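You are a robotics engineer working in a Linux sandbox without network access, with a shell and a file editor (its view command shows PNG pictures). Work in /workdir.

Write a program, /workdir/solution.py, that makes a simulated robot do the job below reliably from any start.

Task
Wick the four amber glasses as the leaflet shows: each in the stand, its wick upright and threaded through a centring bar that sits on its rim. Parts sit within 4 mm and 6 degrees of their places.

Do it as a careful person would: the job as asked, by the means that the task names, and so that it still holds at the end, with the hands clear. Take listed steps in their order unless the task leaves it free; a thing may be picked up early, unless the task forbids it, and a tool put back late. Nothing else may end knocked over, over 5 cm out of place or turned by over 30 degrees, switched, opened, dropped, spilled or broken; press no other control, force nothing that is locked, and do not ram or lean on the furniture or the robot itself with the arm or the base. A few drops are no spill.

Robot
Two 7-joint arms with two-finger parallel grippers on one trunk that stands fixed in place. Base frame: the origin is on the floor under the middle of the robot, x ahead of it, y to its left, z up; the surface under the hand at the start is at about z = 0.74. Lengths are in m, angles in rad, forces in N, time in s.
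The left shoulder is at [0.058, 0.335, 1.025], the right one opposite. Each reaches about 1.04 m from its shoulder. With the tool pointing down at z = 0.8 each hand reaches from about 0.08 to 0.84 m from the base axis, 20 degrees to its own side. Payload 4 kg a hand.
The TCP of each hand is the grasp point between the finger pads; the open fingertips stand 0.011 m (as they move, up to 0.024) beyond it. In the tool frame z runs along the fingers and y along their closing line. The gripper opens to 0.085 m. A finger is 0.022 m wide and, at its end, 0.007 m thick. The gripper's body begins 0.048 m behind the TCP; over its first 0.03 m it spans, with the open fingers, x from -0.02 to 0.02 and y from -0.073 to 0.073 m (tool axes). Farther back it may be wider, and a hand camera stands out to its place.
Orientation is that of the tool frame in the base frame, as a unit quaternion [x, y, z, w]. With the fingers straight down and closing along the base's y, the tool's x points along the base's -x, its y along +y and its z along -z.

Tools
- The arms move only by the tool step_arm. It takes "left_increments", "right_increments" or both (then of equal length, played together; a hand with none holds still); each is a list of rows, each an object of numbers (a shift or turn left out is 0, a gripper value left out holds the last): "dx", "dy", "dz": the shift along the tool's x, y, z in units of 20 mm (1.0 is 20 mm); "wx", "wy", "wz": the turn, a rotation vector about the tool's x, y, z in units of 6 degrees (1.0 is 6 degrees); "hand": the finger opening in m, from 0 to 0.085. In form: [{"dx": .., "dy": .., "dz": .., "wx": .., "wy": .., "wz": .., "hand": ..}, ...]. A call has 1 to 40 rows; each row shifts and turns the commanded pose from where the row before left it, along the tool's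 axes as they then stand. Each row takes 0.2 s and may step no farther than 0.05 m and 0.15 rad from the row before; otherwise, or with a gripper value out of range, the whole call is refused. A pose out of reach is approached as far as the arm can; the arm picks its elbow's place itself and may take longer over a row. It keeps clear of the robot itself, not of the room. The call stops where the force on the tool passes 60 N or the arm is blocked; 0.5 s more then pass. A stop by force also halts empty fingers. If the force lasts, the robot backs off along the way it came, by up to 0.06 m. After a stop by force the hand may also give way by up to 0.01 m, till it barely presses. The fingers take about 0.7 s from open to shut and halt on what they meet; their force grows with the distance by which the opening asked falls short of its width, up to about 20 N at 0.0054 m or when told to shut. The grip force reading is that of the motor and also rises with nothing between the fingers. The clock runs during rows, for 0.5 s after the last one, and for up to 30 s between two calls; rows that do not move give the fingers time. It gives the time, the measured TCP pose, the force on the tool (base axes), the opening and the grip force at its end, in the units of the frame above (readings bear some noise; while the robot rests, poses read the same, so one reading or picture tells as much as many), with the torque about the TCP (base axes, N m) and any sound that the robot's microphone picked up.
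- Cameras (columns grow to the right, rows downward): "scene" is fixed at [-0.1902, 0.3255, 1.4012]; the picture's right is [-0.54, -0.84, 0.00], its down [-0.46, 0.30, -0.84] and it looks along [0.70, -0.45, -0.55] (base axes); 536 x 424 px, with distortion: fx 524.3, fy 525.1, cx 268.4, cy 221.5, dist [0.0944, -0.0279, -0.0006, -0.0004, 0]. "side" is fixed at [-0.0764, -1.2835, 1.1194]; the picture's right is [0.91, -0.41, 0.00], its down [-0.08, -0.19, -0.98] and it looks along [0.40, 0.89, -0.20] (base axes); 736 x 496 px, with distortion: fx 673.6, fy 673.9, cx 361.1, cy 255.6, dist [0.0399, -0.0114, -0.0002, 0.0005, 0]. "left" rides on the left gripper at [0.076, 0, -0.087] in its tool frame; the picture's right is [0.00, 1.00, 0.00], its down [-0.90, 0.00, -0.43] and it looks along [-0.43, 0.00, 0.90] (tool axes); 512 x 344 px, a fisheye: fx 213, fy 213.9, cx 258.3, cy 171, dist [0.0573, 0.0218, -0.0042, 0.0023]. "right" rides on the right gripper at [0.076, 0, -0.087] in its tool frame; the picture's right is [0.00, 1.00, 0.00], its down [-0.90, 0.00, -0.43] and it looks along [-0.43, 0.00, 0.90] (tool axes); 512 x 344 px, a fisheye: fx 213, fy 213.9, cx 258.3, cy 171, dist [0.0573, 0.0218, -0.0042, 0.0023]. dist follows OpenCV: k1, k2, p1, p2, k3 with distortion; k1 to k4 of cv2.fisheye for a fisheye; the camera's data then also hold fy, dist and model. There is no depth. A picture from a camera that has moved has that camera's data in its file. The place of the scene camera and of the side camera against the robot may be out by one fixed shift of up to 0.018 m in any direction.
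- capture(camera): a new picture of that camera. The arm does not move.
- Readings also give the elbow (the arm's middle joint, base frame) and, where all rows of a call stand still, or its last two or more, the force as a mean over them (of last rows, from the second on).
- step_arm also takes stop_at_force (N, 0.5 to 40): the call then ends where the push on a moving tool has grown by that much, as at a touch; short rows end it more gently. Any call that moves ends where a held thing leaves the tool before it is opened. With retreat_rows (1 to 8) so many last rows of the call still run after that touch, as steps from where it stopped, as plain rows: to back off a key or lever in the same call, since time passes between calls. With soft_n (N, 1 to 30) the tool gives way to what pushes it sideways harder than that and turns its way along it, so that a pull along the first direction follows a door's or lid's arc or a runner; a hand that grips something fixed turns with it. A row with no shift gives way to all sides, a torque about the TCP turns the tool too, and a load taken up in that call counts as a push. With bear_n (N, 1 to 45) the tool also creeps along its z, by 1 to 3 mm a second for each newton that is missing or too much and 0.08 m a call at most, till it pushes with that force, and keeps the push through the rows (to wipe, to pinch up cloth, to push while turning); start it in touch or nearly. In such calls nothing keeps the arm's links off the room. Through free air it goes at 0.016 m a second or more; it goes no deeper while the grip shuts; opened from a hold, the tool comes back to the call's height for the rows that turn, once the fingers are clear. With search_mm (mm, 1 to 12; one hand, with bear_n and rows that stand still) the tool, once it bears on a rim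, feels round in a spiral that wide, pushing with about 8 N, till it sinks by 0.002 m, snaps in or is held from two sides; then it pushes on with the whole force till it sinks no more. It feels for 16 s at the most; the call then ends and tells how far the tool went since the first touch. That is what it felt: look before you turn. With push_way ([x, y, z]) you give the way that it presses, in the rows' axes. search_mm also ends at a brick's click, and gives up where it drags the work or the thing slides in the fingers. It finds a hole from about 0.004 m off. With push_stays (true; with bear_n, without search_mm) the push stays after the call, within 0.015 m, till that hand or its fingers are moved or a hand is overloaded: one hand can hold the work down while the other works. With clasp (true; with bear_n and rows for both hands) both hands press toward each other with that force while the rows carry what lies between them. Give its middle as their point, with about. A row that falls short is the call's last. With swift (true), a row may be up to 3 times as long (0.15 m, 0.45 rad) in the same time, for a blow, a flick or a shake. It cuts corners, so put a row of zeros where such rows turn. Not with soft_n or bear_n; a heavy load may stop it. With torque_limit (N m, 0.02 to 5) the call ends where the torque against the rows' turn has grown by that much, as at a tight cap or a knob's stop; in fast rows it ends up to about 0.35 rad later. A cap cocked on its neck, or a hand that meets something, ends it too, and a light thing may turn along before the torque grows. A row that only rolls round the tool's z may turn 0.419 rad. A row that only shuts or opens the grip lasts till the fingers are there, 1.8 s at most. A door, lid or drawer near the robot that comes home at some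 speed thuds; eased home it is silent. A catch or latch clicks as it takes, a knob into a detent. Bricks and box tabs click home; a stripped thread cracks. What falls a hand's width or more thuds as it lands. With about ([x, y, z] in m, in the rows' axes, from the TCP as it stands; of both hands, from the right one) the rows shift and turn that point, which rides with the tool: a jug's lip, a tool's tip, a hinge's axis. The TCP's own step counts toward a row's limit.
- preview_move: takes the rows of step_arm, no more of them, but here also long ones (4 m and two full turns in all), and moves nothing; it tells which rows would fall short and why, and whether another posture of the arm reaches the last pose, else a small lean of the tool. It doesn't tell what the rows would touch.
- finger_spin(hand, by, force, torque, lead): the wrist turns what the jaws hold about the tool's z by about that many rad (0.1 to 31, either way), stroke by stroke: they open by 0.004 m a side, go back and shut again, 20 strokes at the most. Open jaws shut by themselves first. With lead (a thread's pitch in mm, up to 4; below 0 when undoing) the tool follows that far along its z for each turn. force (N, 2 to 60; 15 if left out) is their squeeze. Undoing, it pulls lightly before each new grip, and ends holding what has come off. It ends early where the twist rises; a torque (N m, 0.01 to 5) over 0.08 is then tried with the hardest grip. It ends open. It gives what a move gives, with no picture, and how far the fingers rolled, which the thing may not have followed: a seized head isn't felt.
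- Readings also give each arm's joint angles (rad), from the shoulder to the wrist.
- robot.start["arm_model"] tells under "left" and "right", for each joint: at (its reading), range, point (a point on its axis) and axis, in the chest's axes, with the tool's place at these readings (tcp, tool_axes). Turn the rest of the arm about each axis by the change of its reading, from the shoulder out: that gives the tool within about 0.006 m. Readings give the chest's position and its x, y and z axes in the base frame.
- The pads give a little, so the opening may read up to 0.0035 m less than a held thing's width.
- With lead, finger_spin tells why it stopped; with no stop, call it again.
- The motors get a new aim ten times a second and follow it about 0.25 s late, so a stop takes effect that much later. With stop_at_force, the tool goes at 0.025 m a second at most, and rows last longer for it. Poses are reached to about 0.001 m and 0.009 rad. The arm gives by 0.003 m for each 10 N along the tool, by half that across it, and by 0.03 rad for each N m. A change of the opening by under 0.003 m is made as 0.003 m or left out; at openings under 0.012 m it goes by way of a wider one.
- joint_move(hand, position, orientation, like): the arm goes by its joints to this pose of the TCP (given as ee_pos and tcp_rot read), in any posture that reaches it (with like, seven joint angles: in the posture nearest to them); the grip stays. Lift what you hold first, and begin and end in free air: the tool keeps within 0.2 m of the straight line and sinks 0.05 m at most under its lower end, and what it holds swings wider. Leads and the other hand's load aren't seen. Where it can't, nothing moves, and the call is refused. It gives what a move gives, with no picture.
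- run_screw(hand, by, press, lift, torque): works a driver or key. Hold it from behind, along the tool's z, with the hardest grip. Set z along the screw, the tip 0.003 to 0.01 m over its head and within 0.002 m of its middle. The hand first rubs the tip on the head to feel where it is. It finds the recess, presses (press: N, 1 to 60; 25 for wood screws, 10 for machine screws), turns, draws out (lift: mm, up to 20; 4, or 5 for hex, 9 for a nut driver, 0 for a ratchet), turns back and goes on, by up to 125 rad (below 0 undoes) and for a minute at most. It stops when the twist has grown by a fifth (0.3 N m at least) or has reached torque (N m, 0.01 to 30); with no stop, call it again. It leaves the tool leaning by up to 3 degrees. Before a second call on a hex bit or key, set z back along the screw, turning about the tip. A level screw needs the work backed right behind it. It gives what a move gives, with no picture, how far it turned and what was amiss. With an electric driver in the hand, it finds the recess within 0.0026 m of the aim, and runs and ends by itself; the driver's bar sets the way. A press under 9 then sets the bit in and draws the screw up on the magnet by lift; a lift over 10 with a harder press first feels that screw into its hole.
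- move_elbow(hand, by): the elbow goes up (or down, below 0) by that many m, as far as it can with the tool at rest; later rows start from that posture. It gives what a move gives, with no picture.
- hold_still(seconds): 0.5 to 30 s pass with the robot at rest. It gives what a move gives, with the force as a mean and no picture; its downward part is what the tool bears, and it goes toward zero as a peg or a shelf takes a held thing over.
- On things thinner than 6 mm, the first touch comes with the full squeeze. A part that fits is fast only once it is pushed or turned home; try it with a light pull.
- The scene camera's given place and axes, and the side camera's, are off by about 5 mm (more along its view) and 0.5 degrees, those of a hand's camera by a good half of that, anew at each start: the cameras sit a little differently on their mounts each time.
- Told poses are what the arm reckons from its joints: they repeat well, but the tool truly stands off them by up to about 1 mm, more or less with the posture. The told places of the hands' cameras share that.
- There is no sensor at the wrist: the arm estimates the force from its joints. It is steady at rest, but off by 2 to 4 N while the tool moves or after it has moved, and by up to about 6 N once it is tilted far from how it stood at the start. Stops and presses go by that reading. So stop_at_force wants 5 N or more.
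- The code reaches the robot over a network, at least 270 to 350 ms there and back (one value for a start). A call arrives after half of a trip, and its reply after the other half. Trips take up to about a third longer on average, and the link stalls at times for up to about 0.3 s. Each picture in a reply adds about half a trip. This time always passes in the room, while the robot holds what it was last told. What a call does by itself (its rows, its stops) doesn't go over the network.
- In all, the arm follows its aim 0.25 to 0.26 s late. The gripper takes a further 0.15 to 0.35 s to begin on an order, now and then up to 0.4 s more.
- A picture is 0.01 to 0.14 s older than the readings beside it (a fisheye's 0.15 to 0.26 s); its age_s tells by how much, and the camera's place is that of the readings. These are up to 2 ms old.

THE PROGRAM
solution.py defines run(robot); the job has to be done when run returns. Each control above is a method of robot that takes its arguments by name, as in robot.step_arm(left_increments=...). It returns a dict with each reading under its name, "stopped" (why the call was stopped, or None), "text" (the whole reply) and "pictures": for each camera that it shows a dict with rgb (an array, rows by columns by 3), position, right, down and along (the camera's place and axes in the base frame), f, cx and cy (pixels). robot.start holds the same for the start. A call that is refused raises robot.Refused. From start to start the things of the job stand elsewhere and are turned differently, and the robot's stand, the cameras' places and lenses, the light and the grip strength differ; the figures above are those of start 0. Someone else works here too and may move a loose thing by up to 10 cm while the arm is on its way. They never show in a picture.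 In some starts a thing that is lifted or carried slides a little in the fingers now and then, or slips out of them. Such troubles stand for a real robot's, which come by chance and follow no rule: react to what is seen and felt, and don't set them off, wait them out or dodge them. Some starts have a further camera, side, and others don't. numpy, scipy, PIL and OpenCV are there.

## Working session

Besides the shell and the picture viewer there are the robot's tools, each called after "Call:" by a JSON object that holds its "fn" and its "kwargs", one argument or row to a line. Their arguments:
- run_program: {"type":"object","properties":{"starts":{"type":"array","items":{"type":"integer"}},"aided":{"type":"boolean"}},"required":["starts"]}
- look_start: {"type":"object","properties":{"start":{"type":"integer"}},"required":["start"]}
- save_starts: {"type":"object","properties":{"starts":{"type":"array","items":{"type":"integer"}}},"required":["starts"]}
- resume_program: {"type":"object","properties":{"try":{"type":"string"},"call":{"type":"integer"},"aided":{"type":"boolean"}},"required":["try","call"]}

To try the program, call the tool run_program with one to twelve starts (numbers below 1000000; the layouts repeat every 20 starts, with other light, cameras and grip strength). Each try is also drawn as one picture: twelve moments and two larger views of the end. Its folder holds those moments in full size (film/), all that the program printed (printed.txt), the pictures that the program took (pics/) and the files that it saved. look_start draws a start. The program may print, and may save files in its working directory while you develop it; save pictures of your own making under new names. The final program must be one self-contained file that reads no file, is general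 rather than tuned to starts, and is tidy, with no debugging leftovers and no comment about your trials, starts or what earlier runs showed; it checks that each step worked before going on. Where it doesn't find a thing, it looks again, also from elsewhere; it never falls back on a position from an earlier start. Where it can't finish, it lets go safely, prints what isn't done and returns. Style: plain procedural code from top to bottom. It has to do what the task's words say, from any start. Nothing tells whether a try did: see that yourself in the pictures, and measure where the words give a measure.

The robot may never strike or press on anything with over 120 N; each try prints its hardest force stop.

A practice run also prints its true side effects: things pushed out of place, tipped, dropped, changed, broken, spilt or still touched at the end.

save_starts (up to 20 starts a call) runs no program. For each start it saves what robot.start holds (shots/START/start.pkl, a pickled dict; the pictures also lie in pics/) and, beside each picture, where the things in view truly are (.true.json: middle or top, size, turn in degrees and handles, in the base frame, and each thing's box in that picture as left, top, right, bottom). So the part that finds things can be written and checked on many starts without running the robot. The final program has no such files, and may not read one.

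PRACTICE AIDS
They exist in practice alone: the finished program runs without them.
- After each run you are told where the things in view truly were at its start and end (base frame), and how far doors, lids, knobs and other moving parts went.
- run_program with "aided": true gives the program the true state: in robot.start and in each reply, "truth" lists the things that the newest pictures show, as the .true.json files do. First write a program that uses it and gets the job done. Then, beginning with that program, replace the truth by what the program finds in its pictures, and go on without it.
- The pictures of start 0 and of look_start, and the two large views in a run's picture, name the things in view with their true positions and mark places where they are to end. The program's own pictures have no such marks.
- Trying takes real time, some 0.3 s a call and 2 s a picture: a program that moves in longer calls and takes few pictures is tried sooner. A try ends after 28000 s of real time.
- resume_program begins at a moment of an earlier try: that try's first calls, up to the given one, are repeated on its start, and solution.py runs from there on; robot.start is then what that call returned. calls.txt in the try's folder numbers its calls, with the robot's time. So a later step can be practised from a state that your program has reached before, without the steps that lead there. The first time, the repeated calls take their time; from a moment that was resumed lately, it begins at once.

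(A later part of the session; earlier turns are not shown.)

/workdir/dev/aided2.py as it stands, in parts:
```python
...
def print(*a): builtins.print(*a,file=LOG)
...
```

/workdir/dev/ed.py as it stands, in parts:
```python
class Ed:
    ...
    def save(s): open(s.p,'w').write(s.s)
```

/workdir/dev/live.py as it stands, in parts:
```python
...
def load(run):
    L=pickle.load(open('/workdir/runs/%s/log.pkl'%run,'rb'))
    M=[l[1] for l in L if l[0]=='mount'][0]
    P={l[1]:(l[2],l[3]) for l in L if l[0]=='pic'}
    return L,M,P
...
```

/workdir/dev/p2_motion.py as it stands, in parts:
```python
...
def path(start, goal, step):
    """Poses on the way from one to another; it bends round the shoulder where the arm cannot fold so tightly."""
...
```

```bash
cd /workdir/dev; sed -n 330,600p p2_motion.py; cat p3_debug.py build.sh show.sh live.py
```

```text
    move_stand(world, stand)
    world["things"] = [new_thing("board", board), new_thing("stand", stand)] + in_stand(world)
    if not world["calibrated"]:
        calibrate(robot, world)
    views = [make_view(picture, world["mount"]) for picture in pictures]
    world["things"][0]["pose"] = fit("board", views, board, (0.005, 0.005, 0, 0, 0, 0.02))[0]
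    for pocket in range(4 if attempt > 0 else 0):
        inspect(robot, world, pocket)
    on_stand = on_board + SIZE["stand"][2]
    for kinds, around, half, heights, masked in ((("glass", "bar"), board, (0.22, 0.52), (on_board,), True),
                                                 (("wick",), board, (0.15, 0.39), (on_board,), True),
                                                 (("wick",), board, (0.2, 0.5), (TABLE,), True),
                                                 (PARTS, stand, (0.06, 0.18), (on_stand, on_stand + 0.043), False)):
        for kind in kinds:
            lacking = 4 - len(things_of(world, kind))
            if lacking > 0:
                poses = [pose for height in heights for pose in rests(kind, height, (0, 96))]
                others = things_of(world, "stand", *PARTS) if masked else things_of(world, kind)
                world["things"] += [new_thing(kind, pose)
                                    for pose in find(kind, views, around[:3, 3], half, poses, lacking, others)]
    note("survey", world)  #DBG


# Choosing a grip

def grips(kind):
    """Ways to grip a part: the tool's pose in its frame, its width between the fingers, and a cost."""
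    styles = {  # turn about the part's z, height gripped, depth of the fingertips, width, leans, cost
        "glass": [(0, 0.005, 0.012, 0.051, (0, 15, 30, 45, 65), 0)],
        "wick": [(0, 0.027, 0.012, 0.003, (0, 15, 30), 0), (0, 0.035, 0.004, 0.003, (0, 15, 30), 0.5),
                 (0, 0, 0.004, 0.003, (45, 65), 0.5)],
        "bar": [(0, 0.0025, 0.004, 0.016, (0, 12, 25), 0), (90, 0.0025, 0.004, 0.064, range(0, 181, 5), 1)],
    }[kind]
    return [(frame((0, 0, height)) @ spin(y=lean, z=way) @ DOWN @ frame((0, 0, depth - fingertip(width))),
             width, cost + min(abs(lean) / 50, 0.5))
            for way, height, depth, width, leans, cost in styles for lean in {*leans, *(-lean for lean in leans)}]


def alike(kind, poses):
    """All poses that look the same as these."""
    return np.array([pose @ spin(z=way) for pose in poses for way in range(0, 360, 180 if kind == "bar" else 15)])


def easiest(world, tools, width, spare, but=None):
    """The easiest of some tool poses, lifted just clear of the floor if need be, and its cost."""
    boxes = hand_boxes(width, width + spare)
    costs = strain(world, tools, boxes)
    if np.isinf(costs).all():
        return tools[0], np.inf
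    tools, costs = tools[np.isfinite(costs)], costs[np.isfinite(costs)]
    lift = np.maximum(0.0005 - clearances(world, tools, boxes, but)[0], 0)
    tools[:, 2, 3] += lift
    room = clearances(world, tools, boxes, but)[1]
    costs = np.where((lift < 0.0075) & (room > 0.001), costs + 150 * lift + ramp(room, 0.008, -0.002), np.inf)
    return tools[np.argmin(costs)], costs.min()


def goals(world, thing, pocket):
    """Lists of poses to bring a part to, the best first: its place in a pocket; upright on a free spot
    of the board; a bar on its side there, which is half of turning it over."""
    kind = thing["kind"]
    if pocket is not None:
        yield alike(kind, [aim(world, kind, pocket)]), pocket
    board = things_of(world, "board")[0]["pose"]
    top = board[2, 3] + SIZE["board"][2] / 2
    spots = grid(board[:2, 3] - (0.1, 0.34), board[:2, 3] + (0.11, 0.3), 0.02, top + 0.01).reshape(-1, 3)
    room = np.min([gap(other["kind"], other["pose"], spots) for other in things_of(world, "stand", *PARTS)
                   if other is not thing], axis=0)
    merit = 3 * np.minimum(room, 0.07) - 0.3 * np.abs(norm((spots - SHOULDER)[:, :2], axis=1) - 0.42)
    spots = spots[np.argsort(-merit)[:9:4]] - (0, 0, 0.01)
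    for rolls in [(0,), (90, -90, 105, -105)][:2 if kind == "bar" else 1]:
        poses = [spin(x=roll, z=way) for roll in rolls for way in range(0, 360, 20)]
        yield np.array([raised(frame(spot) @ pose, -carry(pose, surface(kind))[:, 2].min())
                        for pose in poses for spot in spots]), None


def plan(world, thing, pocket):
    """The easiest grip for the best goal that a part can be brought to: its cost, tool pose and width."""
    picks = []
    for grip, width, price in grips(thing["kind"]):
        tool, cost = easiest(world, alike(thing["kind"], [thing["pose"]]) @ grip, width, 0.014, thing)
        if cost < np.inf:
            picks.append((price + cost, tool, width, grip))
    for rank, (poses, _) in enumerate(goals(world, thing, pocket)):
        best = (np.inf, None, None)
        for cost, tool, width, grip in sorted(picks, key=lambda pick: pick[0]):
            if cost < best[0]:
                cost += easiest(world, poses @ grip, width, 0.01, thing)[1]
                best = min(best, (cost, tool, width), key=lambda entry: entry[0])
        if best[0] < np.inf:
            return (best[0] + 10 * rank, *best[1:])
    return np.inf, None, None


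# Handling

def pick_up(robot, world, thing, pocket):
    """Look at a part from two sides and grip it in a way that suits its goal."""
    kind, place = thing["kind"], thing["pose"][:3, 3]
    tool = plan(world, thing, pocket)[1]
    views = two_views(robot, world, place, np.degrees(posture(hand(world) if tool is None else tool)[1]) - 90)
    rough = thing["pose"] if kind == "wick" else frame(place) @ spin(z=heading(thing["pose"]))
    pose, match = settle(kind, views, rough)
    last_match = fit(kind, views[-1:], pose, [0.001] * 3, (2, 1.5))[1]
    note("close", kind, match, last_match, pose)  #DBG
    if min(match, last_match) < LEAST_MATCH[kind]:
        raise RuntimeError(f"a {kind} is not where it was seen")
    thing["pose"] = pose
    _, tool, width = plan(world, thing, pocket)
    note("plan", _, tool, width)  #DBG
    if tool is None:
        raise RuntimeError(f"a {kind} lies where it cannot be gripped")
    hover(robot, world, tool, width + 0.014)
    for _ in range(2):
        if not move(robot, world, tool, touch=8):
            break
    if hand(world)[2, 3] > tool[2, 3] + 0.003:
        raise RuntimeError(f"the fingers met something on the way to a {kind}")
    set_fingers(robot, world, max(width - 0.007, 0))
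    if not max(width - 0.004, 0.0015) < world["readings"]["right_width"] < width + 0.004:
        raise RuntimeError(f"the fingers did not close on the {kind}")
    poses = inv(hand(world)) @ alike(kind, [pose])
    world["held"] = new_thing(kind, poses[np.argmax(poses[:, 1, 1])])
    forget(world, [thing])


def see_held(world, view):
    """Measure how the held part sits between the fingers, where it may have slid."""
    held, tool = world["held"], hand(world)
    closing = np.abs(held["pose"][1, :3])
    slack = np.r_[0.0006 + 0.004 * np.abs(held["pose"][2, :3]), 0.01 + 0.06 * closing]
    fits = []
    for x, z in [(0, z) for z in (0, 0.007, 0.014, 0.021)] + [(x, 0.002) for x in (-0.012, -0.007, -0.0035, 0.0035, 0.007, 0.012)]:
        pose, match, _ = fit(held["kind"], [view], tool @ frame((x, 0, z)) @ held["pose"], slack)
        fits.append((match * (0.87 - 4 * np.hypot(x, z) if z else 1), match, pose))
    _, match, pose = max(fits, key=lambda entry: entry[0])
    note("held", held, tool, fits, match, pose)  #DBG
    if match < 0.14:
        raise RuntimeError(f"the {held['kind']} is not seen between the fingers")
    held["pose"] = inv(tool) @ pose


def placing(world, pocket):
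    """The tool pose that sets the held part down at the best of its goals, and the pocket if it is that."""
    held, width = world["held"], world["readings"]["right_width"]
    for poses, into in goals(world, held, pocket):
        tool, cost = easiest(world, poses @ inv(held["pose"]), width, 0.01)
        if cost < np.inf:
            return tool, into
    raise RuntimeError(f"there is no way to set the {held['kind']} down")


def release(robot, world):
    held = world["held"]
    world["things"].append(new_thing(held["kind"], hand(world) @ held["pose"]))
    world["held"] = None
    set_fingers(robot, world, min(world["readings"]["right_width"] + 0.011, OPEN))


def set_down(robot, world, pocket):
    """Bring the held part to a pocket, or else to a free spot, and let go of it once it rests there."""
    kind = world["held"]["kind"]
    tool, pocket = placing(world, pocket)
    for _ in range(3):
        hover(robot, world, tool)
        if pocket is None:
            break
        view = make_view(snap(robot), world["mount"])
        check_stand(world, [view], 0.006)
        see_held(world, view)
        tool, pocket = placing(world, pocket)
        if norm((tool - hand(world))[:2, 3]) < 0.005:
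            break
    entry = raised(tool, hand(world)[2, 3] - tool[2, 3])
    for wick in things_of(world, "wick"):
        if kind == "bar" and pocket is not None and wick["pocket"] == pocket:
            tip = carry(wick["pose"], (0, 0, SIZE["wick"][2] / 2))
            entry = frame(tip + (0, 0, 0.008) - aim(world, "bar", pocket)[:3, 3]) @ tool
    move(robot, world, entry)
    for depth in (0.003, 0.003, 0.006, 0.009):  # the force reading drifts, so a touch too high up is tried again
        if move(robot, world, raised(tool, -depth), touch=6) and hand(world)[2, 3] < tool[2, 3] + 0.004:
            break
    note("down", world, tool)  #DBG
    if pocket is not None and hand(world)[2, 3] > tool[2, 3] + 0.004:
        raise RuntimeError(f"the {kind} did not go down to its place")
    release(robot, world)
    return pocket


def fill(robot, world, kind, pocket):
    """Work on one place until a part sits right in it."""
    for _ in range(6):
        if (kind, pocket) not in missing(world):
            return
        there = [thing for thing in things_of(world, *PARTS[PARTS.index(kind):]) if thing["pocket"] == pocket]
        loose = [thing for thing in things_of(world, kind) if thing["pocket"] is None]
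        if not there + loose:
            raise RuntimeError(f"a {kind} is not in sight")
        if there:
            thing = max(there, key=lambda thing: PARTS.index(thing["kind"]))
        else:
            middle = seat(world, kind, pocket)[:3, 3]
            thing = min(loose, key=lambda thing: plan(world, thing, pocket)[0] + 5 * norm(thing["pose"][:3, 3] - middle))
        goal = pocket if thing["kind"] == kind else None
        note("fill", kind, pocket, thing)  #DBG
        pick_up(robot, world, thing, goal)
        if set_down(robot, world, goal) is not None:
            inspect(robot, world, pocket, 0.0026)
    raise RuntimeError(f"a {kind} does not sit right")


def let_go(robot, world):
    """After trouble: put down what is held, and take the hand clear."""
    if world["held"] is not None:
        try:
            if wrist_is_flipped(world):
                go_home(robot, world)
            set_down(robot, world, None)
        except (RuntimeError, robot.Refused):
            if world["held"] is not None:
                move(robot, world, raised(hand(world), TABLE - hand(world)[2, 3]), touch=6)
                release(robot, world)
    set_fingers(robot, world, min(world["readings"]["right_width"] + 0.011, OPEN))
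    move(robot, world, raised(hand(world), max(0.93 - hand(world)[2, 3], 0)))


def run(robot):
    world = {"readings": robot.start, "mount": np.eye(4), "calibrated": False, "things": [], "held": None}
    park = frame((0.52, 0.33, 1.4)) @ spin(y=55, z=180) @ DOWN
    robot.joint_move(hand="left", position=park[:3, 3].tolist(), like=[0, 0, 0, 1.1, 0, 1.1, 0],
                     orientation=Rotation.from_matrix(park[:3, :3]).as_quat().tolist())
    go_home(robot, world)
    for attempt in range(7):
        try:
            if attempt > 0:
                let_go(robot, world)
            survey(robot, world, attempt)
            for kind in PARTS:
                loose = [thing["pose"][:3, 3] for thing in things_of(world, kind) if thing["pocket"] is None]
                for pocket in sorted(range(4), key=lambda p: -sum(norm(seat(world, kind, p)[:3, 3] - at) for at in loose)):
                    fill(robot, world, kind, pocket)
            for pocket in range(4):
                inspect(robot, world, pocket)
            if not missing(world):
                break
        except (RuntimeError, robot.Refused) as trouble:
            print("Starting over:", trouble)
            note("trouble", trouble)  #DBG
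    let_go(robot, world)
    print("Not done:", ", ".join(f"{kind} {pocket + 1}" for kind, pocket in missing(world)) or "nothing")


import pickle as _pickle, time as _time, traceback as _tb
np.set_printoptions(precision=1, suppress=True, linewidth=200)
_F = None; _PICS = []; _N = [0]; _GOAL = [None]
def _p(P): return 'None' if P is None else '(%.4f %.4f %.4f t%.0f h%.0f)' % (*P[:3, 3], tilt(P), heading(P))
def _t(T):
    lean, yaw, roll, wrist = posture(T)
    return '(%.4f %.4f %.4f yaw%.0f lean%.0f)' % (*T[:3, 3], np.degrees(yaw), np.degrees(norm(lean)))
def _w(*a):
    if _F: print(*a, file=_F, flush=True)
def note(what, *a):
    if what == 'goal': _GOAL[0] = a[0]
    elif what == 'play':
        w, n, stops = a; r = w['readings']; T = hand(w); G = _GOAL[0]; _GOAL[0] = None
        extra = {k: str(v)[:110] for k, v in r.items() if 'out of reach' in k or k == 'heard' or (k == 'stopped' and v)}
        _w('   m%d' % _N[0], n, _t(T), 'err', (T[:3, 3] - G[:3, 3]) * 1e3 if G is not None else '', 'w', r['right_width'], 'F', r['right_wrist_force'], 'q', np.array(r['right_joint angles']), 't%.0f' % r['clock'], extra or '')
    elif what == 'settle': _w('      settle', a[0], ' '.join('%.2f/%.2f/t%.0f' % (f[0], f[1], tilt(f[2])) for f in sorted(a[1], key=lambda f: -f[0])[:3]))
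    elif what == 'find': _w('      find', a[0], '%.2f %.2f' % a[1:3], _p(a[3]))
    elif what == 'calibrate': _w('CAL %.2f' % a[0], _p(a[1]), a[2][:3, 3] * 1e3, Rotation.from_matrix(a[2][:3, :3]).as_rotvec() * 1e3); _PICS.append(('mount', a[2]))
    elif what == 'stand': _w('      stand %.2f' % a[0], _p(a[1]))
    elif what == 'inspect':
        w, kind, pocket, match, pose, place = a
        off = None if pose is None else inv(place) @ pose
        _w('  INSPECT', kind, pocket, '%.2f' % match, _p(pose), '' if off is None else 'off %s t%.1f h%.1f %s' % (off[:3, 3] * 1e3, tilt(off), heading(off), 'ok' if sits_right(w, kind, pocket, pose, .0026) else 'BAD'))
    elif what == 'survey':
        for t in a[0]['things']: _w('SURVEY', t['kind'], _p(t['pose']), t['pocket'], t['sits'])
    elif what == 'close': _w('  CLOSE', a[0], '%.2f %.2f' % a[1:3], _p(a[3]))
    elif what == 'plan': _w('  PLAN %.2f' % a[0], _t(a[1]) if a[1] is not None else None, a[2])
    elif what == 'held':
        held, tool, fits, match, pose = a; new = inv(tool) @ pose
        _w('  HELD', held['kind'], '%.2f' % match, 'slid', (new[:3, 3] - held['pose'][:3, 3]) * 1e3, np.degrees(Rotation.from_matrix(new[:3, :3] @ held['pose'][:3, :3].T).as_rotvec()), _p(pose), ' '.join('%.2f' % f[1] for f in fits))
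        _PICS.append(('held', held['kind'], held['pose'].copy(), tool))
    elif what == 'down': _w('  DOWN', (hand(a[0])[:3, 3] - a[1][:3, 3]) * 1e3, _p(hand(a[0]) @ a[0]['held']['pose']))
    elif what == 'fill': _w('FILL', a[0], a[1], a[2]['kind'], _p(a[2]['pose']), 'cpu %.0f' % _time.process_time())
    elif what == 'trouble': _w('TROUBLE', a[0])
class _Robot:
    def __init__(s, r): s.r = r; s.start = r.start; s.Refused = r.Refused
    def __getattr__(s, name):
        def call(**k):
            out = getattr(s.r, name)(**k); _N[0] += 1
            if name == 'capture':
                _PICS.append(('pic', _N[0], dict(out['pictures'][k['camera']]), out.get('truth'))); _w('      pic', _N[0])
            if name == 'joint_move': _w('joint_move', out[k['hand'] + '_ee_pos'], out[k['hand'] + '_joint angles'], out[k['hand'] + '_elbow'], out['stopped'])
            return out
        return call
def _verdict(robot):
    T = {}
    for cam in ('scene', 'right'):
        for t in robot.capture(camera=cam).get('truth') or []: T[(t['name'], tuple(t['centre']))] = t
    S = [t for t in T.values() if 'stand' in t['name']]
    if not S: return
    S = frame(S[0]['centre']) @ spin(z=S[0]['yaw'] + 180); out = []; good = True
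    for kind, name in (('glass', 'amber glass'), ('wick', 'long wick'), ('bar', 'centring bar')):
        o = []
        for x in POCKETS:
            c = carry(S, (x, 0, SEAT[kind] + 0.0002)); ts = [t for t in T.values() if t['name'] == name]
            t = min(ts, key=lambda t: norm(t['centre'] - c)); d = norm(t['centre'] - c) * 1e3
            yaw = abs((t['yaw'] - heading(S)) % 180 - 90) if kind == 'bar' else 0
            o.append('%.1f/%d' % (d, max(t['tilt'], yaw))); good &= d < 4 and max(t['tilt'], yaw) < 6
        out.append(kind + ' ' + ' '.join(o))
    for p in (print, _w): p('VERDICT', 'GOOD' if good else 'BAD', ' | '.join(out))
_run = run
def run(robot):
    global _F
    _F = open('dev_log.txt', 'w')
    try: _run(_Robot(robot)); _verdict(robot)
    except BaseException: _w(_tb.format_exc()); raise
    finally: _w('END cpu %.0f' % _time.process_time()); _pickle.dump(_PICS, open('log.pkl', 'wb')); _F.close()
#!/bin/bash
# build.sh dev|final
cd /workdir/dev
if [ "$1" = final ]; then cat p1_vision.py p2_motion.py | grep -v '#DBG' > ../solution.py
else cat p1_vision.py p2_motion.py p3_debug.py > ../solution.py; fi
cat p1_vision.py p2_motion.py p3_debug.py > sol.py
python -c "import ast;ast.parse(open('/workdir/solution.py').read())"; wc -l ../solution.py
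#!/bin/bash
# show.sh run pattern before after
grep -v 'settle\|  find' /workdir/runs/$1/dev_log.txt | grep -B${3:-10} -A${4:-1} "$2" | sed "s/ q \[[^]]*\]//; s/stopped in row//; s/(right hand): the force on the tool.*/touch/" | cut -c1-190
"""Offline access to dev-run logs."""
import sys, pickle, glob, re, time
sys.path.insert(0,'/workdir/dev')
import sol
from sol import *
from lib import sheet
NOTES=[]
sol.note=lambda *a:NOTES.append(a)
np.set_printoptions(precision=2,suppress=True,linewidth=220)
NAME={'glass':'amber glass','wick':'long wick','bar':'centring bar','stand':'pouring stand','board':'blue work board'}
def load(run):
    L=pickle.load(open('/workdir/runs/%s/log.pkl'%run,'rb'))
    M=[l[1] for l in L if l[0]=='mount'][0]
    P={l[1]:(l[2],l[3]) for l in L if l[0]=='pic'}
    return L,M,P
def crop(view,centre,size=130,scale=4,things=()):
    c=project(view,np.array(centre)); x0,y0=int(c[0])-size//2,int(c[1])-size//2
    A=np.array([[scale,0,-x0*scale+(scale-1)/2],[0,scale,-y0*scale+(scale-1)/2]],float)
    im=cv2.warpAffine(np.clip(view['colour']*[125,150,170],0,255).astype(np.uint8),A,(size*scale,size*scale),flags=cv2.INTER_CUBIC)
    for kind,pose in things:
        for m in marks(kind,(inv(pose)@view['pose'])[:3,3]):
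            for u in project(view,carry(pose,m[0])): cv2.circle(im,tuple(np.round(A@np.r_[u,1]).astype(int).tolist()),1,(0,255,0),-1)
    return im
def pose_of(s):
    x,y,z,t,h=[float(a) for a in re.match(r'\(([-.\d]+) ([-.\d]+) ([-.\d]+) t([-\d]+) h([-\d]+)\)',s).groups()]
    return frame((x,y,z))@spin(z=h)
def inspections(run):
    """(pic numbers, pocket) of each inspection"""
    out=[];pics=[]
    for line in open('/workdir/runs/%s/dev_log.txt'%run):
        if line.startswith('      pic'): pics.append(int(line.split()[1]))
        if line.startswith('  INSPECT glass'): out.append((pics[-2:],int(line.split()[2])))
    return out
def truth_things(T,kinds=('glass','wick','bar')):
    return [dict(kind=k,pose=frame(t['centre'])@spin(z=t['yaw']),tilt=t['tilt'],pocket=None,sits=False) for t in T for k in kinds if t['name']==NAME[k]]
```

```bash
cd /workdir; grep -v 'settle\|  find\|   m[0-9]\|      pic\|      stand' runs/014_start134/dev_log.txt | cut -c1-170 | head -120; cat runs/014_start134/printed.txt | tail -20
```

```text
joint_move [0.5203, 0.3303, 1.4003] [-0.183, -0.178, -0.119, 1.29, -0.079, 1.072, 0.056] [-0.015, 0.3218, 1.439] None
joint_move [0.4502, -0.42, 1.07] [-0.279, 0.223, -0.065, 1.527, 0.016, 1.395, 0.216] [0.1468, -0.3608, 1.4352] None
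CAL 0.73 (0.5178 -0.1703 0.7626 t0 h90) [0.5 0.2 1.4] [7.6 2.4 2.1]
SURVEY board (0.4532 -0.1698 0.7445 t0 h90) None False
SURVEY stand (0.5178 -0.1703 0.7626 t0 h90) None False
SURVEY glass (0.3816 -0.2212 0.7771 t1 h-0) None False
SURVEY glass (0.3785 -0.0348 0.7768 t0 h120) None False
SURVEY glass (0.4193 0.2018 0.7768 t1 h-120) None False
SURVEY glass (0.5940 0.1443 0.7768 t1 h0) None False
SURVEY bar (0.5967 -0.3386 0.7564 t3 h87) None False
SURVEY bar (0.5308 -0.5341 0.7571 t2 h114) None False
SURVEY bar (0.6139 -0.5088 0.7523 t17 h139) None False
SURVEY bar (0.3345 -0.0987 0.7578 t3 h10) None False
SURVEY wick (0.5528 -0.4598 0.7915 t1 h-0) None False
SURVEY wick (0.5526 -0.3844 0.7932 t1 h0) None False
SURVEY wick (0.4828 -0.3847 0.7928 t0 h-0) None False
SURVEY wick (0.4829 -0.4601 0.7916 t0 h-0) None False
FILL glass 0 glass (0.3816 -0.2212 0.7771 t1 h-0) cpu 9
  CLOSE glass 0.71 0.76 (0.3817 -0.2213 0.7763 t1 h-0)
  PLAN 0.00 (0.3820 -0.2212 0.7898 yaw-30 lean1) 0.051
  HELD glass 0.57 slid [-0.1  0.9 -0.7] [ 0.1 -1.4 -0. ] (0.5182 -0.2868 0.8336 t2 h-30) 0.57 0.58 0.15 0.14 0.34 0.43 0.48 0.35 0.12 0.15
  DOWN [-0.4  0.   1.3] (0.5175 -0.2872 0.7934 t0 h-30)
  INSPECT glass 0 0.63 (0.5177 -0.2867 0.7928 t1 h-180) off [ 0.1 -0.6  0.7] t1.0 h-0.0 ok
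  INSPECT bar 0 0.04 None 
  INSPECT wick 0 0.08 None 
FILL glass 1 glass (0.3785 -0.0348 0.7768 t0 h120) cpu 10
  CLOSE glass 0.67 0.73 (0.3784 -0.0352 0.7763 t1 h120)
  PLAN 0.00 (0.3787 -0.0353 0.7898 yaw-90 lean1) 0.051
  HELD glass 0.46 slid [-0.1  1.1 -1.1] [0.2 0.  0. ] (0.5186 -0.2097 0.8337 t0 h-90) 0.46 0.16 0.14 0.13 0.28 0.39 0.44 0.36 0.15 0.17
  DOWN [0.6 0.2 1.1] (0.5184 -0.2091 0.7932 t0 h-90)
  INSPECT glass 1 0.64 (0.5188 -0.2088 0.7927 t1 h-180) off [-1.  -0.4  0.6] t1.0 h-0.0 ok
  INSPECT bar 1 0.05 None 
  INSPECT wick 1 0.08 None 
FILL glass 2 glass (0.4193 0.2018 0.7768 t1 h-120) cpu 12
  CLOSE glass 0.68 0.75 (0.4202 0.2012 0.7763 t1 h-120)
  PLAN 0.18 (0.4199 0.2015 0.7897 yaw-180 lean1) 0.051
  HELD glass 0.52 slid [-0.1  0.6 -1.2] [ 0.4 -0.4 -0. ] (0.5193 -0.1321 0.8354 t0 h-135) 0.52 0.12 0.14 0.12 0.34 0.39 0.52 0.40 0.09 0.12
  DOWN [-0.7  0.2  1.5] (0.5171 -0.1310 0.7936 t0 h-135)
  INSPECT glass 2 0.62 (0.5168 -0.1302 0.7930 t1 h-180) off [ 1.  -1.1  0.9] t0.9 h-0.0 ok
  INSPECT bar 2 0.05 None 
  INSPECT wick 2 0.08 None 
FILL glass 3 glass (0.5940 0.1443 0.7768 t1 h0) cpu 13
  CLOSE glass 0.80 0.88 (0.5949 0.1439 0.7765 t1 h0)
  PLAN 0.77 (0.5935 0.1422 0.7897 yaw-135 lean15) 0.051
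  HELD glass 0.62 slid [ 0.4 -0.  -0.9] [-0.1  1.1 -0. ] (0.5180 -0.0526 0.8333 t1 h-135) 0.62 0.62 0.16 0.25 0.31 0.40 0.60 0.61 0.16 0.14
  DOWN [-0.  -0.5  1.6] (0.5178 -0.0539 0.7937 t0 h-105)
  INSPECT glass 3 0.66 (0.5173 -0.0536 0.7929 t1 h-180) off [0.4 0.3 0.8] t1.1 h0.0 ok
  INSPECT bar 3 0.06 None 
  INSPECT wick 3 0.08 None 
FILL wick 3 wick (0.5526 -0.3844 0.7932 t1 h0) cpu 15
  CLOSE wick 0.78 0.79 (0.5528 -0.3852 0.7924 t0 h0)
  PLAN 0.04 (0.5529 -0.3853 0.8313 yaw-30 lean0) 0.003
  HELD wick 0.66 slid [ 0.  -0.  -0.4] [-0.  -0.1  0. ] (0.5160 -0.0540 0.8889 t0 h-30) 0.66 0.62 0.59 0.28 0.39 0.41 0.59 0.67 0.34 0.28
  DOWN [ 0.2 -0.2  1. ] (0.5178 -0.0537 0.8144 t0 h-30)
  INSPECT glass 3 0.69 (0.5172 -0.0533 0.7931 t1 h-180) off [0.6 0.1 1.1] t1.2 h0.0 ok
  INSPECT bar 3 0.06 None 
  INSPECT wick 3 0.72 (0.5174 -0.0538 0.8143 t0 h-180) off [0.  0.5 0.9] t0.3 h-0.0 ok
FILL wick 2 wick (0.4828 -0.3847 0.7928 t0 h-0) cpu 17
  CLOSE wick 0.72 0.73 (0.4824 -0.3846 0.7928 t0 h-0)
  PLAN 0.05 (0.4823 -0.3844 0.8317 yaw-90 lean0) 0.003
  HELD wick 0.71 slid [ 0.  -0.2 -0.6] [ 0.1  0.3 -0. ] (0.5174 -0.1301 0.8889 t0 h-90) 0.71 0.65 0.59 0.34 0.28 0.51 0.61 0.72 0.33 0.34
  DOWN [ 0.  -0.2  2. ] (0.5170 -0.1308 0.8154 t0 h-90)
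  INSPECT glass 2 0.65 (0.5162 -0.1304 0.7933 t1 h-180) off [ 1.6 -0.9  1.2] t0.8 h0.0 ok
  INSPECT bar 2 0.06 None 
  INSPECT wick 2 0.72 (0.5165 -0.1311 0.8142 t0 h-180) off [0.5 0.3 0.8] t0.3 h0.0 ok
FILL wick 1 wick (0.5528 -0.4598 0.7915 t1 h-0) cpu 19
  CLOSE wick 0.79 0.84 (0.5528 -0.4598 0.7929 t0 h-0)
  PLAN 0.02 (0.5527 -0.4597 0.8318 yaw-225 lean0) 0.003
  HELD wick 0.49 slid [-0.   0.1 -1.8] [ 0.1 -1.5  0. ] (0.5173 -0.2094 0.8905 t2 h135) 0.49 0.50 0.42 0.25 0.38 0.48 0.48 0.50 0.30 0.24
  DOWN [0.4 0.4 3.7] (0.5187 -0.2088 0.8171 t0 h120)
  INSPECT glass 1 0.69 (0.5189 -0.2089 0.7927 t1 h-180) off [-1.1 -0.4  0.6] t0.8 h-0.0 ok
  INSPECT bar 1 0.06 None 
  INSPECT wick 1 0.78 (0.5189 -0.2108 0.8145 t0 h-180) off [-0.5  1.7  1.1] t0.3 h0.0 ok
FILL wick 0 wick (0.4829 -0.4601 0.7916 t0 h-0) cpu 20
  CLOSE wick 0.71 0.80 (0.4821 -0.4600 0.7924 t1 h-0)
  PLAN 0.04 (0.4816 -0.4601 0.8313 yaw-180 lean1) 0.003
  HELD wick 0.70 slid [ 0.   0.5 -1. ] [ 0.2  0.1 -0. ] (0.5177 -0.2874 0.8889 t0 h-180) 0.70 0.64 0.54 0.35 0.38 0.52 0.60 0.73 0.68 0.39
  DOWN [ 0.4 -0.5  2.1] (0.5181 -0.2875 0.8154 t0 h-135)
  INSPECT glass 0 0.68 (0.5181 -0.2867 0.7932 t1 h-180) off [-0.3 -0.6  1.1] t1.1 h-0.0 ok
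  INSPECT bar 0 0.06 None 
  INSPECT wick 0 0.74 (0.5178 -0.2874 0.8151 t0 h-180) off [0.1 0.5 1.7] t0.1 h0.0 ok
FILL bar 3 bar (0.3345 -0.0987 0.7578 t3 h10) cpu 22
  CLOSE bar 0.75 0.74 (0.3340 -0.0993 0.7560 t1 h10)
  PLAN 0.64 (0.3339 -0.0994 0.7779 yaw-170 lean1) 0.016
  HELD bar 0.53 slid [-0.1  0.2 -2.4] [ 0.   1.7 -0. ] (0.5177 -0.0525 0.8940 t2 h-180) 0.53 0.53 0.15 0.01 0.20 0.38 0.48 0.34 0.21 0.16
  DOWN [0.2 0.6 3.3] (0.5179 -0.0527 0.8249 t1 h-180)
  INSPECT glass 3 0.51 (0.5178 -0.0537 0.7929 t1 h-180) off [-0.   0.4  0.8] t1.0 h-0.0 ok
  INSPECT bar 3 0.66 (0.5176 -0.0534 0.8220 t2 h180) off [ 0.1 -0.1  0.4] t2.0 h-0.1 ok
  INSPECT wick 3 0.71 (0.5176 -0.0545 0.8135 t1 h-180) off [0.2 1.  0.1] t1.0 h0.0 ok
FILL bar 2 bar (0.5967 -0.3386 0.7564 t3 h87) cpu 25
  CLOSE bar 0.85 0.78 (0.5965 -0.3389 0.7567 t1 h87)
  PLAN 1.38 (0.5963 -0.3432 0.7782 yaw-273 lean13) 0.016
  HELD bar 0.48 slid [-0.5  0.7 -0.1] [ 0.   0.9 -0.1] (0.5165 -0.1314 0.8925 t1 h-180) 0.48 0.50 0.47 0.42 0.20 0.39 0.48 0.44 0.18 0.15
  DOWN [-0.1 -0.5 -0.4] (0.5170 -0.1314 0.8212 t0 h-180)
  INSPECT glass 2 0.18 None 
FILL bar 2 bar (0.5308 -0.5341 0.7571 t2 h114) cpu 28
  CLOSE bar 0.72 0.77 (0.5307 -0.5349 0.7569 t2 h114)
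  PLAN 0.05 (0.5311 -0.5354 0.7789 yaw-66 lean2) 0.016
  HELD bar 0.47 slid [-0.1  0.2 -0.5] [0. 2. 0.] (0.5157 -0.1315 0.8940 t2 h0) 0.47 0.46 0.19 0.37 0.18 0.29 0.42 0.26 0.20 0.18
  DOWN [-0.2 -0.5 -8.3] (0.5175 -0.1317 0.8132 t0 h0)
  INSPECT glass 2 0.18 None 
FILL bar 2 bar (0.6139 -0.5088 0.7523 t17 h139) cpu 30
  CLOSE bar 0.78 0.82 (0.6141 -0.5090 0.7525 t15 h140)
  PLAN 1.46 (0.6155 -0.5099 0.7743 yaw-40 lean3) 0.016
  HELD bar 0.47 slid [-0.5  0.4 -0.9] [0.1 1.4 0.2] (0.5181 -0.1309 0.8890 t1 h-0) 0.47 0.51 0.51 0.47 0.20 0.47 0.49 0.42 0.20 0.15
  DOWN [ 0.1 -0.4 -8.8] (0.5179 -0.1319 0.8128 t1 h0)
  INSPECT glass 2 0.19 None 
TROUBLE a bar is not in sight
  INSPECT glass 0 0.68 (0.5179 -0.2867 0.7928 t1 h-180) off [-0.1 -0.6  0.7] t1.3 h-0.0 ok
  INSPECT bar 0 0.06 None 
  INSPECT wick 0 0.80 (0.5179 -0.2879 0.8152 t0 h-180) off [0.  0.9 1.8] t0.2 h0.0 ok
  INSPECT glass 1 0.68 (0.5190 -0.2089 0.7928 t1 h-180) off [-1.2 -0.4  0.7] t0.8 h-0.0 ok
  INSPECT bar 1 0.06 None 
  INSPECT wick 1 0.80 (0.5188 -0.2107 0.8144 t0 h-180) off [-0.4  1.6  1. ] t0.5 h0.0 ok
  INSPECT glass 2 0.18 None 
  INSPECT glass 3 0.49 (0.5177 -0.0525 0.7936 t1 h-180) off [ 0.  -0.8  1.5] t1.1 h0.0 ok
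  INSPECT bar 3 0.64 (0.5175 -0.0515 0.8235 t1 h-178) off [ 0.2 -1.4  1.9] t0.9 h2.1 ok
  INSPECT wick 3 0.66 (0.5175 -0.0528 0.8136 t2 h-180) off [ 0.2 -0.1  0.2] t1.6 h0.0 ok
SURVEY board (0.4532 -0.1700 0.7445 t0 h90) None False
SURVEY stand (0.5178 -0.1703 0.7626 t0 h90) None False
Starting over: a bar is not in sight
Starting over: a glass is not where it was seen
Starting over: a glass is not where it was seen
Starting over: a glass is not where it was seen
Starting over: a glass is not where it was seen
Starting over: a glass is not where it was seen
Starting over: a glass is not where it was seen
Not done: glass 3, wick 3, bar 1, bar 2, bar 3
```

View /workdir/runs/014_start134/film.png

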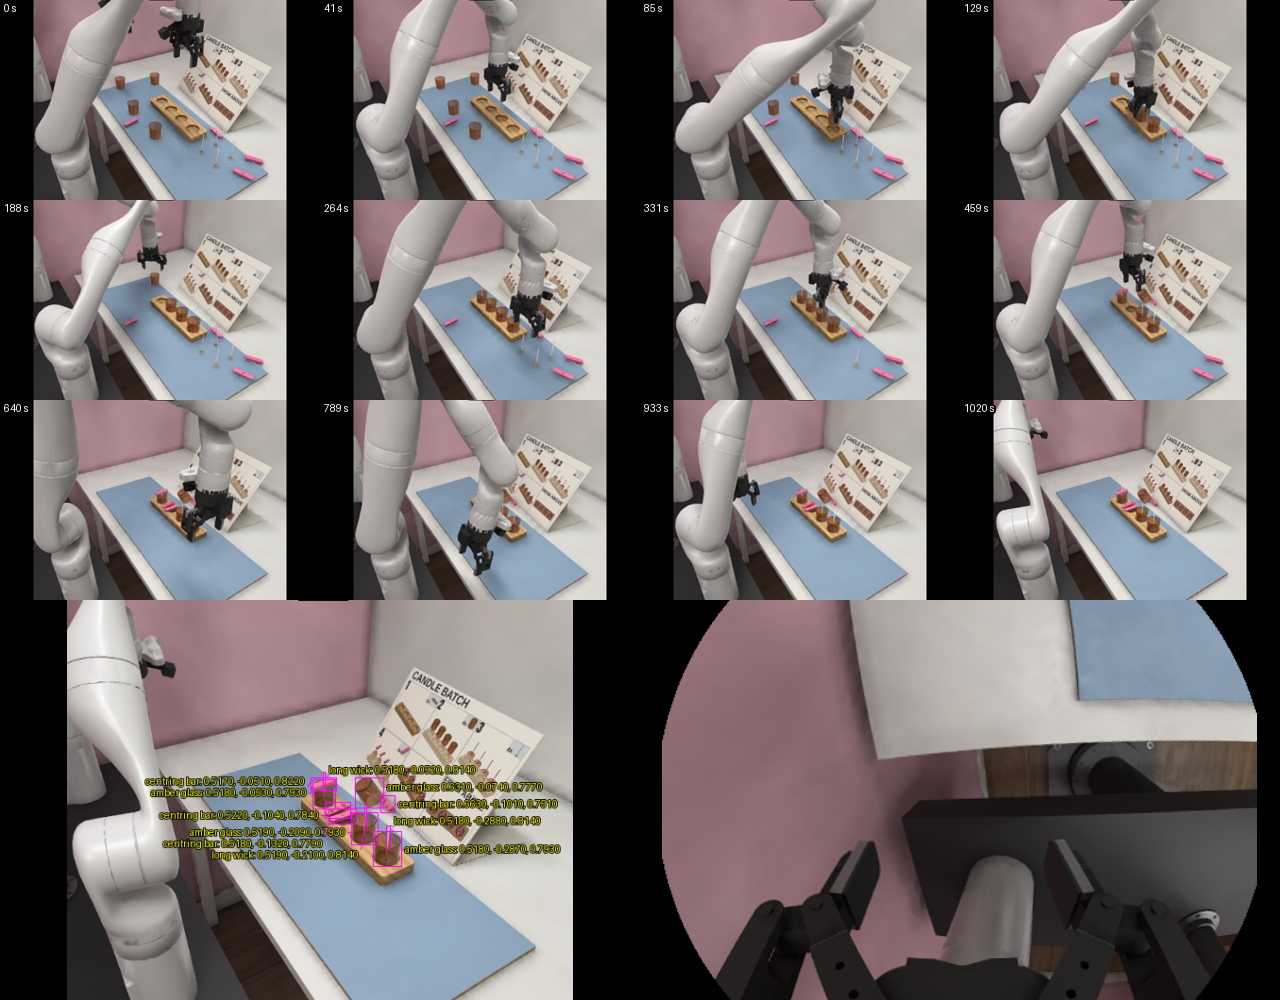

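```bash
cd /workdir; dev/show.sh 014_start134 "INSPECT glass 2 0.18" 34 1 | head -50
```

```text
   m183 3 (0.5176 -0.0531 0.8448 yaw-180 lean2) err  w 0.0276 F [-1.7, 0.7, 0.3] t414 
   m184 3 (0.5176 -0.0524 0.8688 yaw-180 lean2) err [0.  0.7 0. ] w 0.0276 F [0.1, 0.2, 0.5] t416 
   m185 4 (0.5174 -0.0535 0.9016 yaw-180 lean0) err [-0.3 -0.2  0. ] w 0.0852 F [0.1, 0.0, 1.5] t418 
      pic 186
   m187 14 (0.5174 -0.0534 0.9011 yaw-90 lean0) err [-0.3 -0.1 -0.5] w 0.0852 F [-0.3, 1.4, 0.7] t422 
      pic 188
  INSPECT glass 3 0.51 (0.5178 -0.0537 0.7929 t1 h-180) off [-0.   0.4  0.8] t1.0 h-0.0 ok
  INSPECT bar 3 0.66 (0.5176 -0.0534 0.8220 t2 h180) off [ 0.1 -0.1  0.4] t2.0 h-0.1 ok
  INSPECT wick 3 0.71 (0.5176 -0.0545 0.8135 t1 h-180) off [0.2 1.  0.1] t1.0 h0.0 ok
      stand 0.68 (0.5179 -0.1706 0.7626 t0 h90)
FILL bar 2 bar (0.5967 -0.3386 0.7564 t3 h87) cpu 25
   m189 16 (0.5758 -0.3385 0.8893 yaw-183 lean15) err [-0.2 -0.1 -0.4] w 0.0852 F [0.5, 1.8, 1.9] t428 
      pic 190
   m191 16 (0.5966 -0.3386 0.8366 yaw-273 lean0) err [-0.1 -0.   0.2] w 0.0852 F [0.2, 0.6, -0.3] t433 
      pic 192
  CLOSE bar 0.85 0.78 (0.5965 -0.3389 0.7567 t1 h87)
  PLAN 1.38 (0.5963 -0.3432 0.7782 yaw-273 lean13) 0.016
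   m193 5 (0.5964 -0.3428 0.8191 yaw-273 lean13) err [0.1 0.4 0.9] w 0.0295 F [-1.1, 1.5, 1.0] t436 
   m194 11 (0.5958 -0.3434 0.7777 yaw-273 lean13) err [-0.5 -0.2 -0.5] w 0.0295 F [0.2, 1.0, 1.6] t439 
   m195 3 (0.5958 -0.3435 0.7779 yaw-273 lean13) err  w 0.0161 F [0.0, 0.9, 1.3] t440 
   m196 7 (0.5960 -0.3430 0.9139 yaw-273 lean13) err [ 0.2  0.5 -0. ] w 0.0161 F [-0.6, 0.6, 0.4] t443 
   m197 16 (0.5214 -0.1312 0.9135 yaw-180 lean12) err [ 0.   0.1 -0.4] w 0.0161 F [0.7, 0.0, 1.1] t447 
      pic 198
      stand 0.46 (0.5175 -0.1704 0.7626 t0 h90)
  HELD bar 0.48 slid [-0.5  0.7 -0.1] [ 0.   0.9 -0.1] (0.5165 -0.1314 0.8925 t1 h-180) 0.48 0.50 0.47 0.42 0.20 0.39 0.48 0.44 0.18 0.15
   m199 4 (0.5216 -0.1308 0.8860 yaw-180 lean13) err [ 0.1 -0.1  0.2] w 0.0161 F [-1.4, 0.0, 0.5] t449 
   m200 12 (0.5221 -0.1312 0.8421 yaw-180 lean13) err [-0.1 -0.5  2.6] w 0.0161 F [0.6, -0.2, 2.4] t453 {'stopped': ' 12 touch
  DOWN [-0.1 -0.5 -0.4] (0.5170 -0.1314 0.8212 t0 h-180)
   m201 3 (0.5220 -0.1312 0.8420 yaw-180 lean13) err  w 0.0271 F [0.5, 0.0, 1.5] t455 
   m202 4 (0.5223 -0.1311 0.8735 yaw-180 lean13) err [ 0.3  0.1 -0.5] w 0.0271 F [-0.5, -0.9, -1.0] t456 
   m203 5 (0.5179 -0.1314 0.9022 yaw-180 lean0) err [ 0.1 -0.1  0.6] w 0.0852 F [0.3, 0.5, -0.4] t458 
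      pic 204
   m205 14 (0.5178 -0.1309 0.9011 yaw-90 lean0) err [ 0.   0.4 -0.5] w 0.0852 F [0.0, 1.7, 0.6] t463 
      pic 206
  INSPECT glass 2 0.18 None 
      stand 0.72 (0.5177 -0.1705 0.7626 t0 h90)
FILL bar 2 bar (0.5308 -0.5341 0.7571 t2 h114) cpu 28
   m207 17 (0.5320 -0.5345 0.8385 yaw-156 lean0) err [ 1.2 -0.4  1.4] w 0.0852 F [-0.5, 0.7, -0.2] t469 
      pic 208
   m209 14 (0.5307 -0.5341 0.8369 yaw-66 lean0) err [-0.1  0.  -0.2] w 0.0852 F [-0.7, 0.6, 0.5] t473 
      pic 210
  CLOSE bar 0.72 0.77 (0.5307 -0.5349 0.7569 t2 h114)
  PLAN 0.05 (0.5311 -0.5354 0.7789 yaw-66 lean2) 0.016
   m211 4 (0.5310 -0.5361 0.8029 yaw-66 lean2) err [-0.1 -0.7  0. ] w 0.0295 F [0.1, 1.1, 1.3] t476 
   m212 7 (0.5314 -0.5353 0.7789 yaw-66 lean2) err [0.3 0.1 0. ] w 0.0295 F [-0.1, 0.0, 1.9] t478 
   m213 3 (0.5315 -0.5352 0.7790 yaw-67 lean2) err  w 0.0161 F [1.2, -0.3, 1.9] t480 
   m214 7 (0.5308 -0.5346 0.9150 yaw-67 lean2) err [-0.7  0.6 -0. ] w 0.0161 F [-1.1, 0.5, 0.3] t482 
   m215 17 (0.5154 -0.1313 0.9156 yaw-0 lean1) err [-2.3 -0.4  0.6] w 0.0161 F [0.4, 0.9, 0.2] t486 
      pic 216
      stand 0.53 (0.5183 -0.1706 0.7626 t0 h90)
```

```bash
cd /workdir; cat > /tmp/a.py <<'E'
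import sys; sys.path.insert(0,'/workdir/dev')
from live import *
L,M,P=load('014_start134')
ims=[P[n][0]['rgb'] for n in (198,204,206)]
from PIL import Image
Image.fromarray(np.hstack(ims)).save('/workdir/v/a.png')
for n in (198,204,206):
    print(n,[(t['name'],t['centre'],t['tilt']) for t in P[n][1] if abs(t['centre'][1]+0.11)<0.05])
E
python /tmp/a.py; grep -n "" runs/014_start134/calls.txt | sed -n 198,206p | cut -c1-250
```

```text
198 [('centring bar', [0.517, -0.131, 0.892], 0), ('amber glass', [0.517, -0.13, 0.793], 0), ('long wick', [0.517, -0.131, 0.814], 0), ('candle batch leaflet', [0.764, -0.154, 0.873], 0)]
204 [('centring bar', [0.663, -0.101, 0.751], 132), ('amber glass', [0.631, -0.075, 0.777], 147), ('long wick', [0.644, -0.09, 0.763], 122), ('candle batch leaflet', [0.764, -0.154, 0.873], 0)]
206 [('centring bar', [0.663, -0.101, 0.751], 133), ('amber glass', [0.631, -0.074, 0.777], 147), ('long wick', [0.644, -0.09, 0.763], 122), ('candle batch leaflet', [0.764, -0.154, 0.873], 0)]
198:198 447.3 s capture
199:199 449.2 s step_arm
200:200 452.8 s step_arm
201:201 454.6 s step_arm
202:202 456.4 s step_arm
203:203 458.2 s step_arm
204:204 458.6 s capture
205:205 462.6 s step_arm
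206:206 462.9 s capture
```

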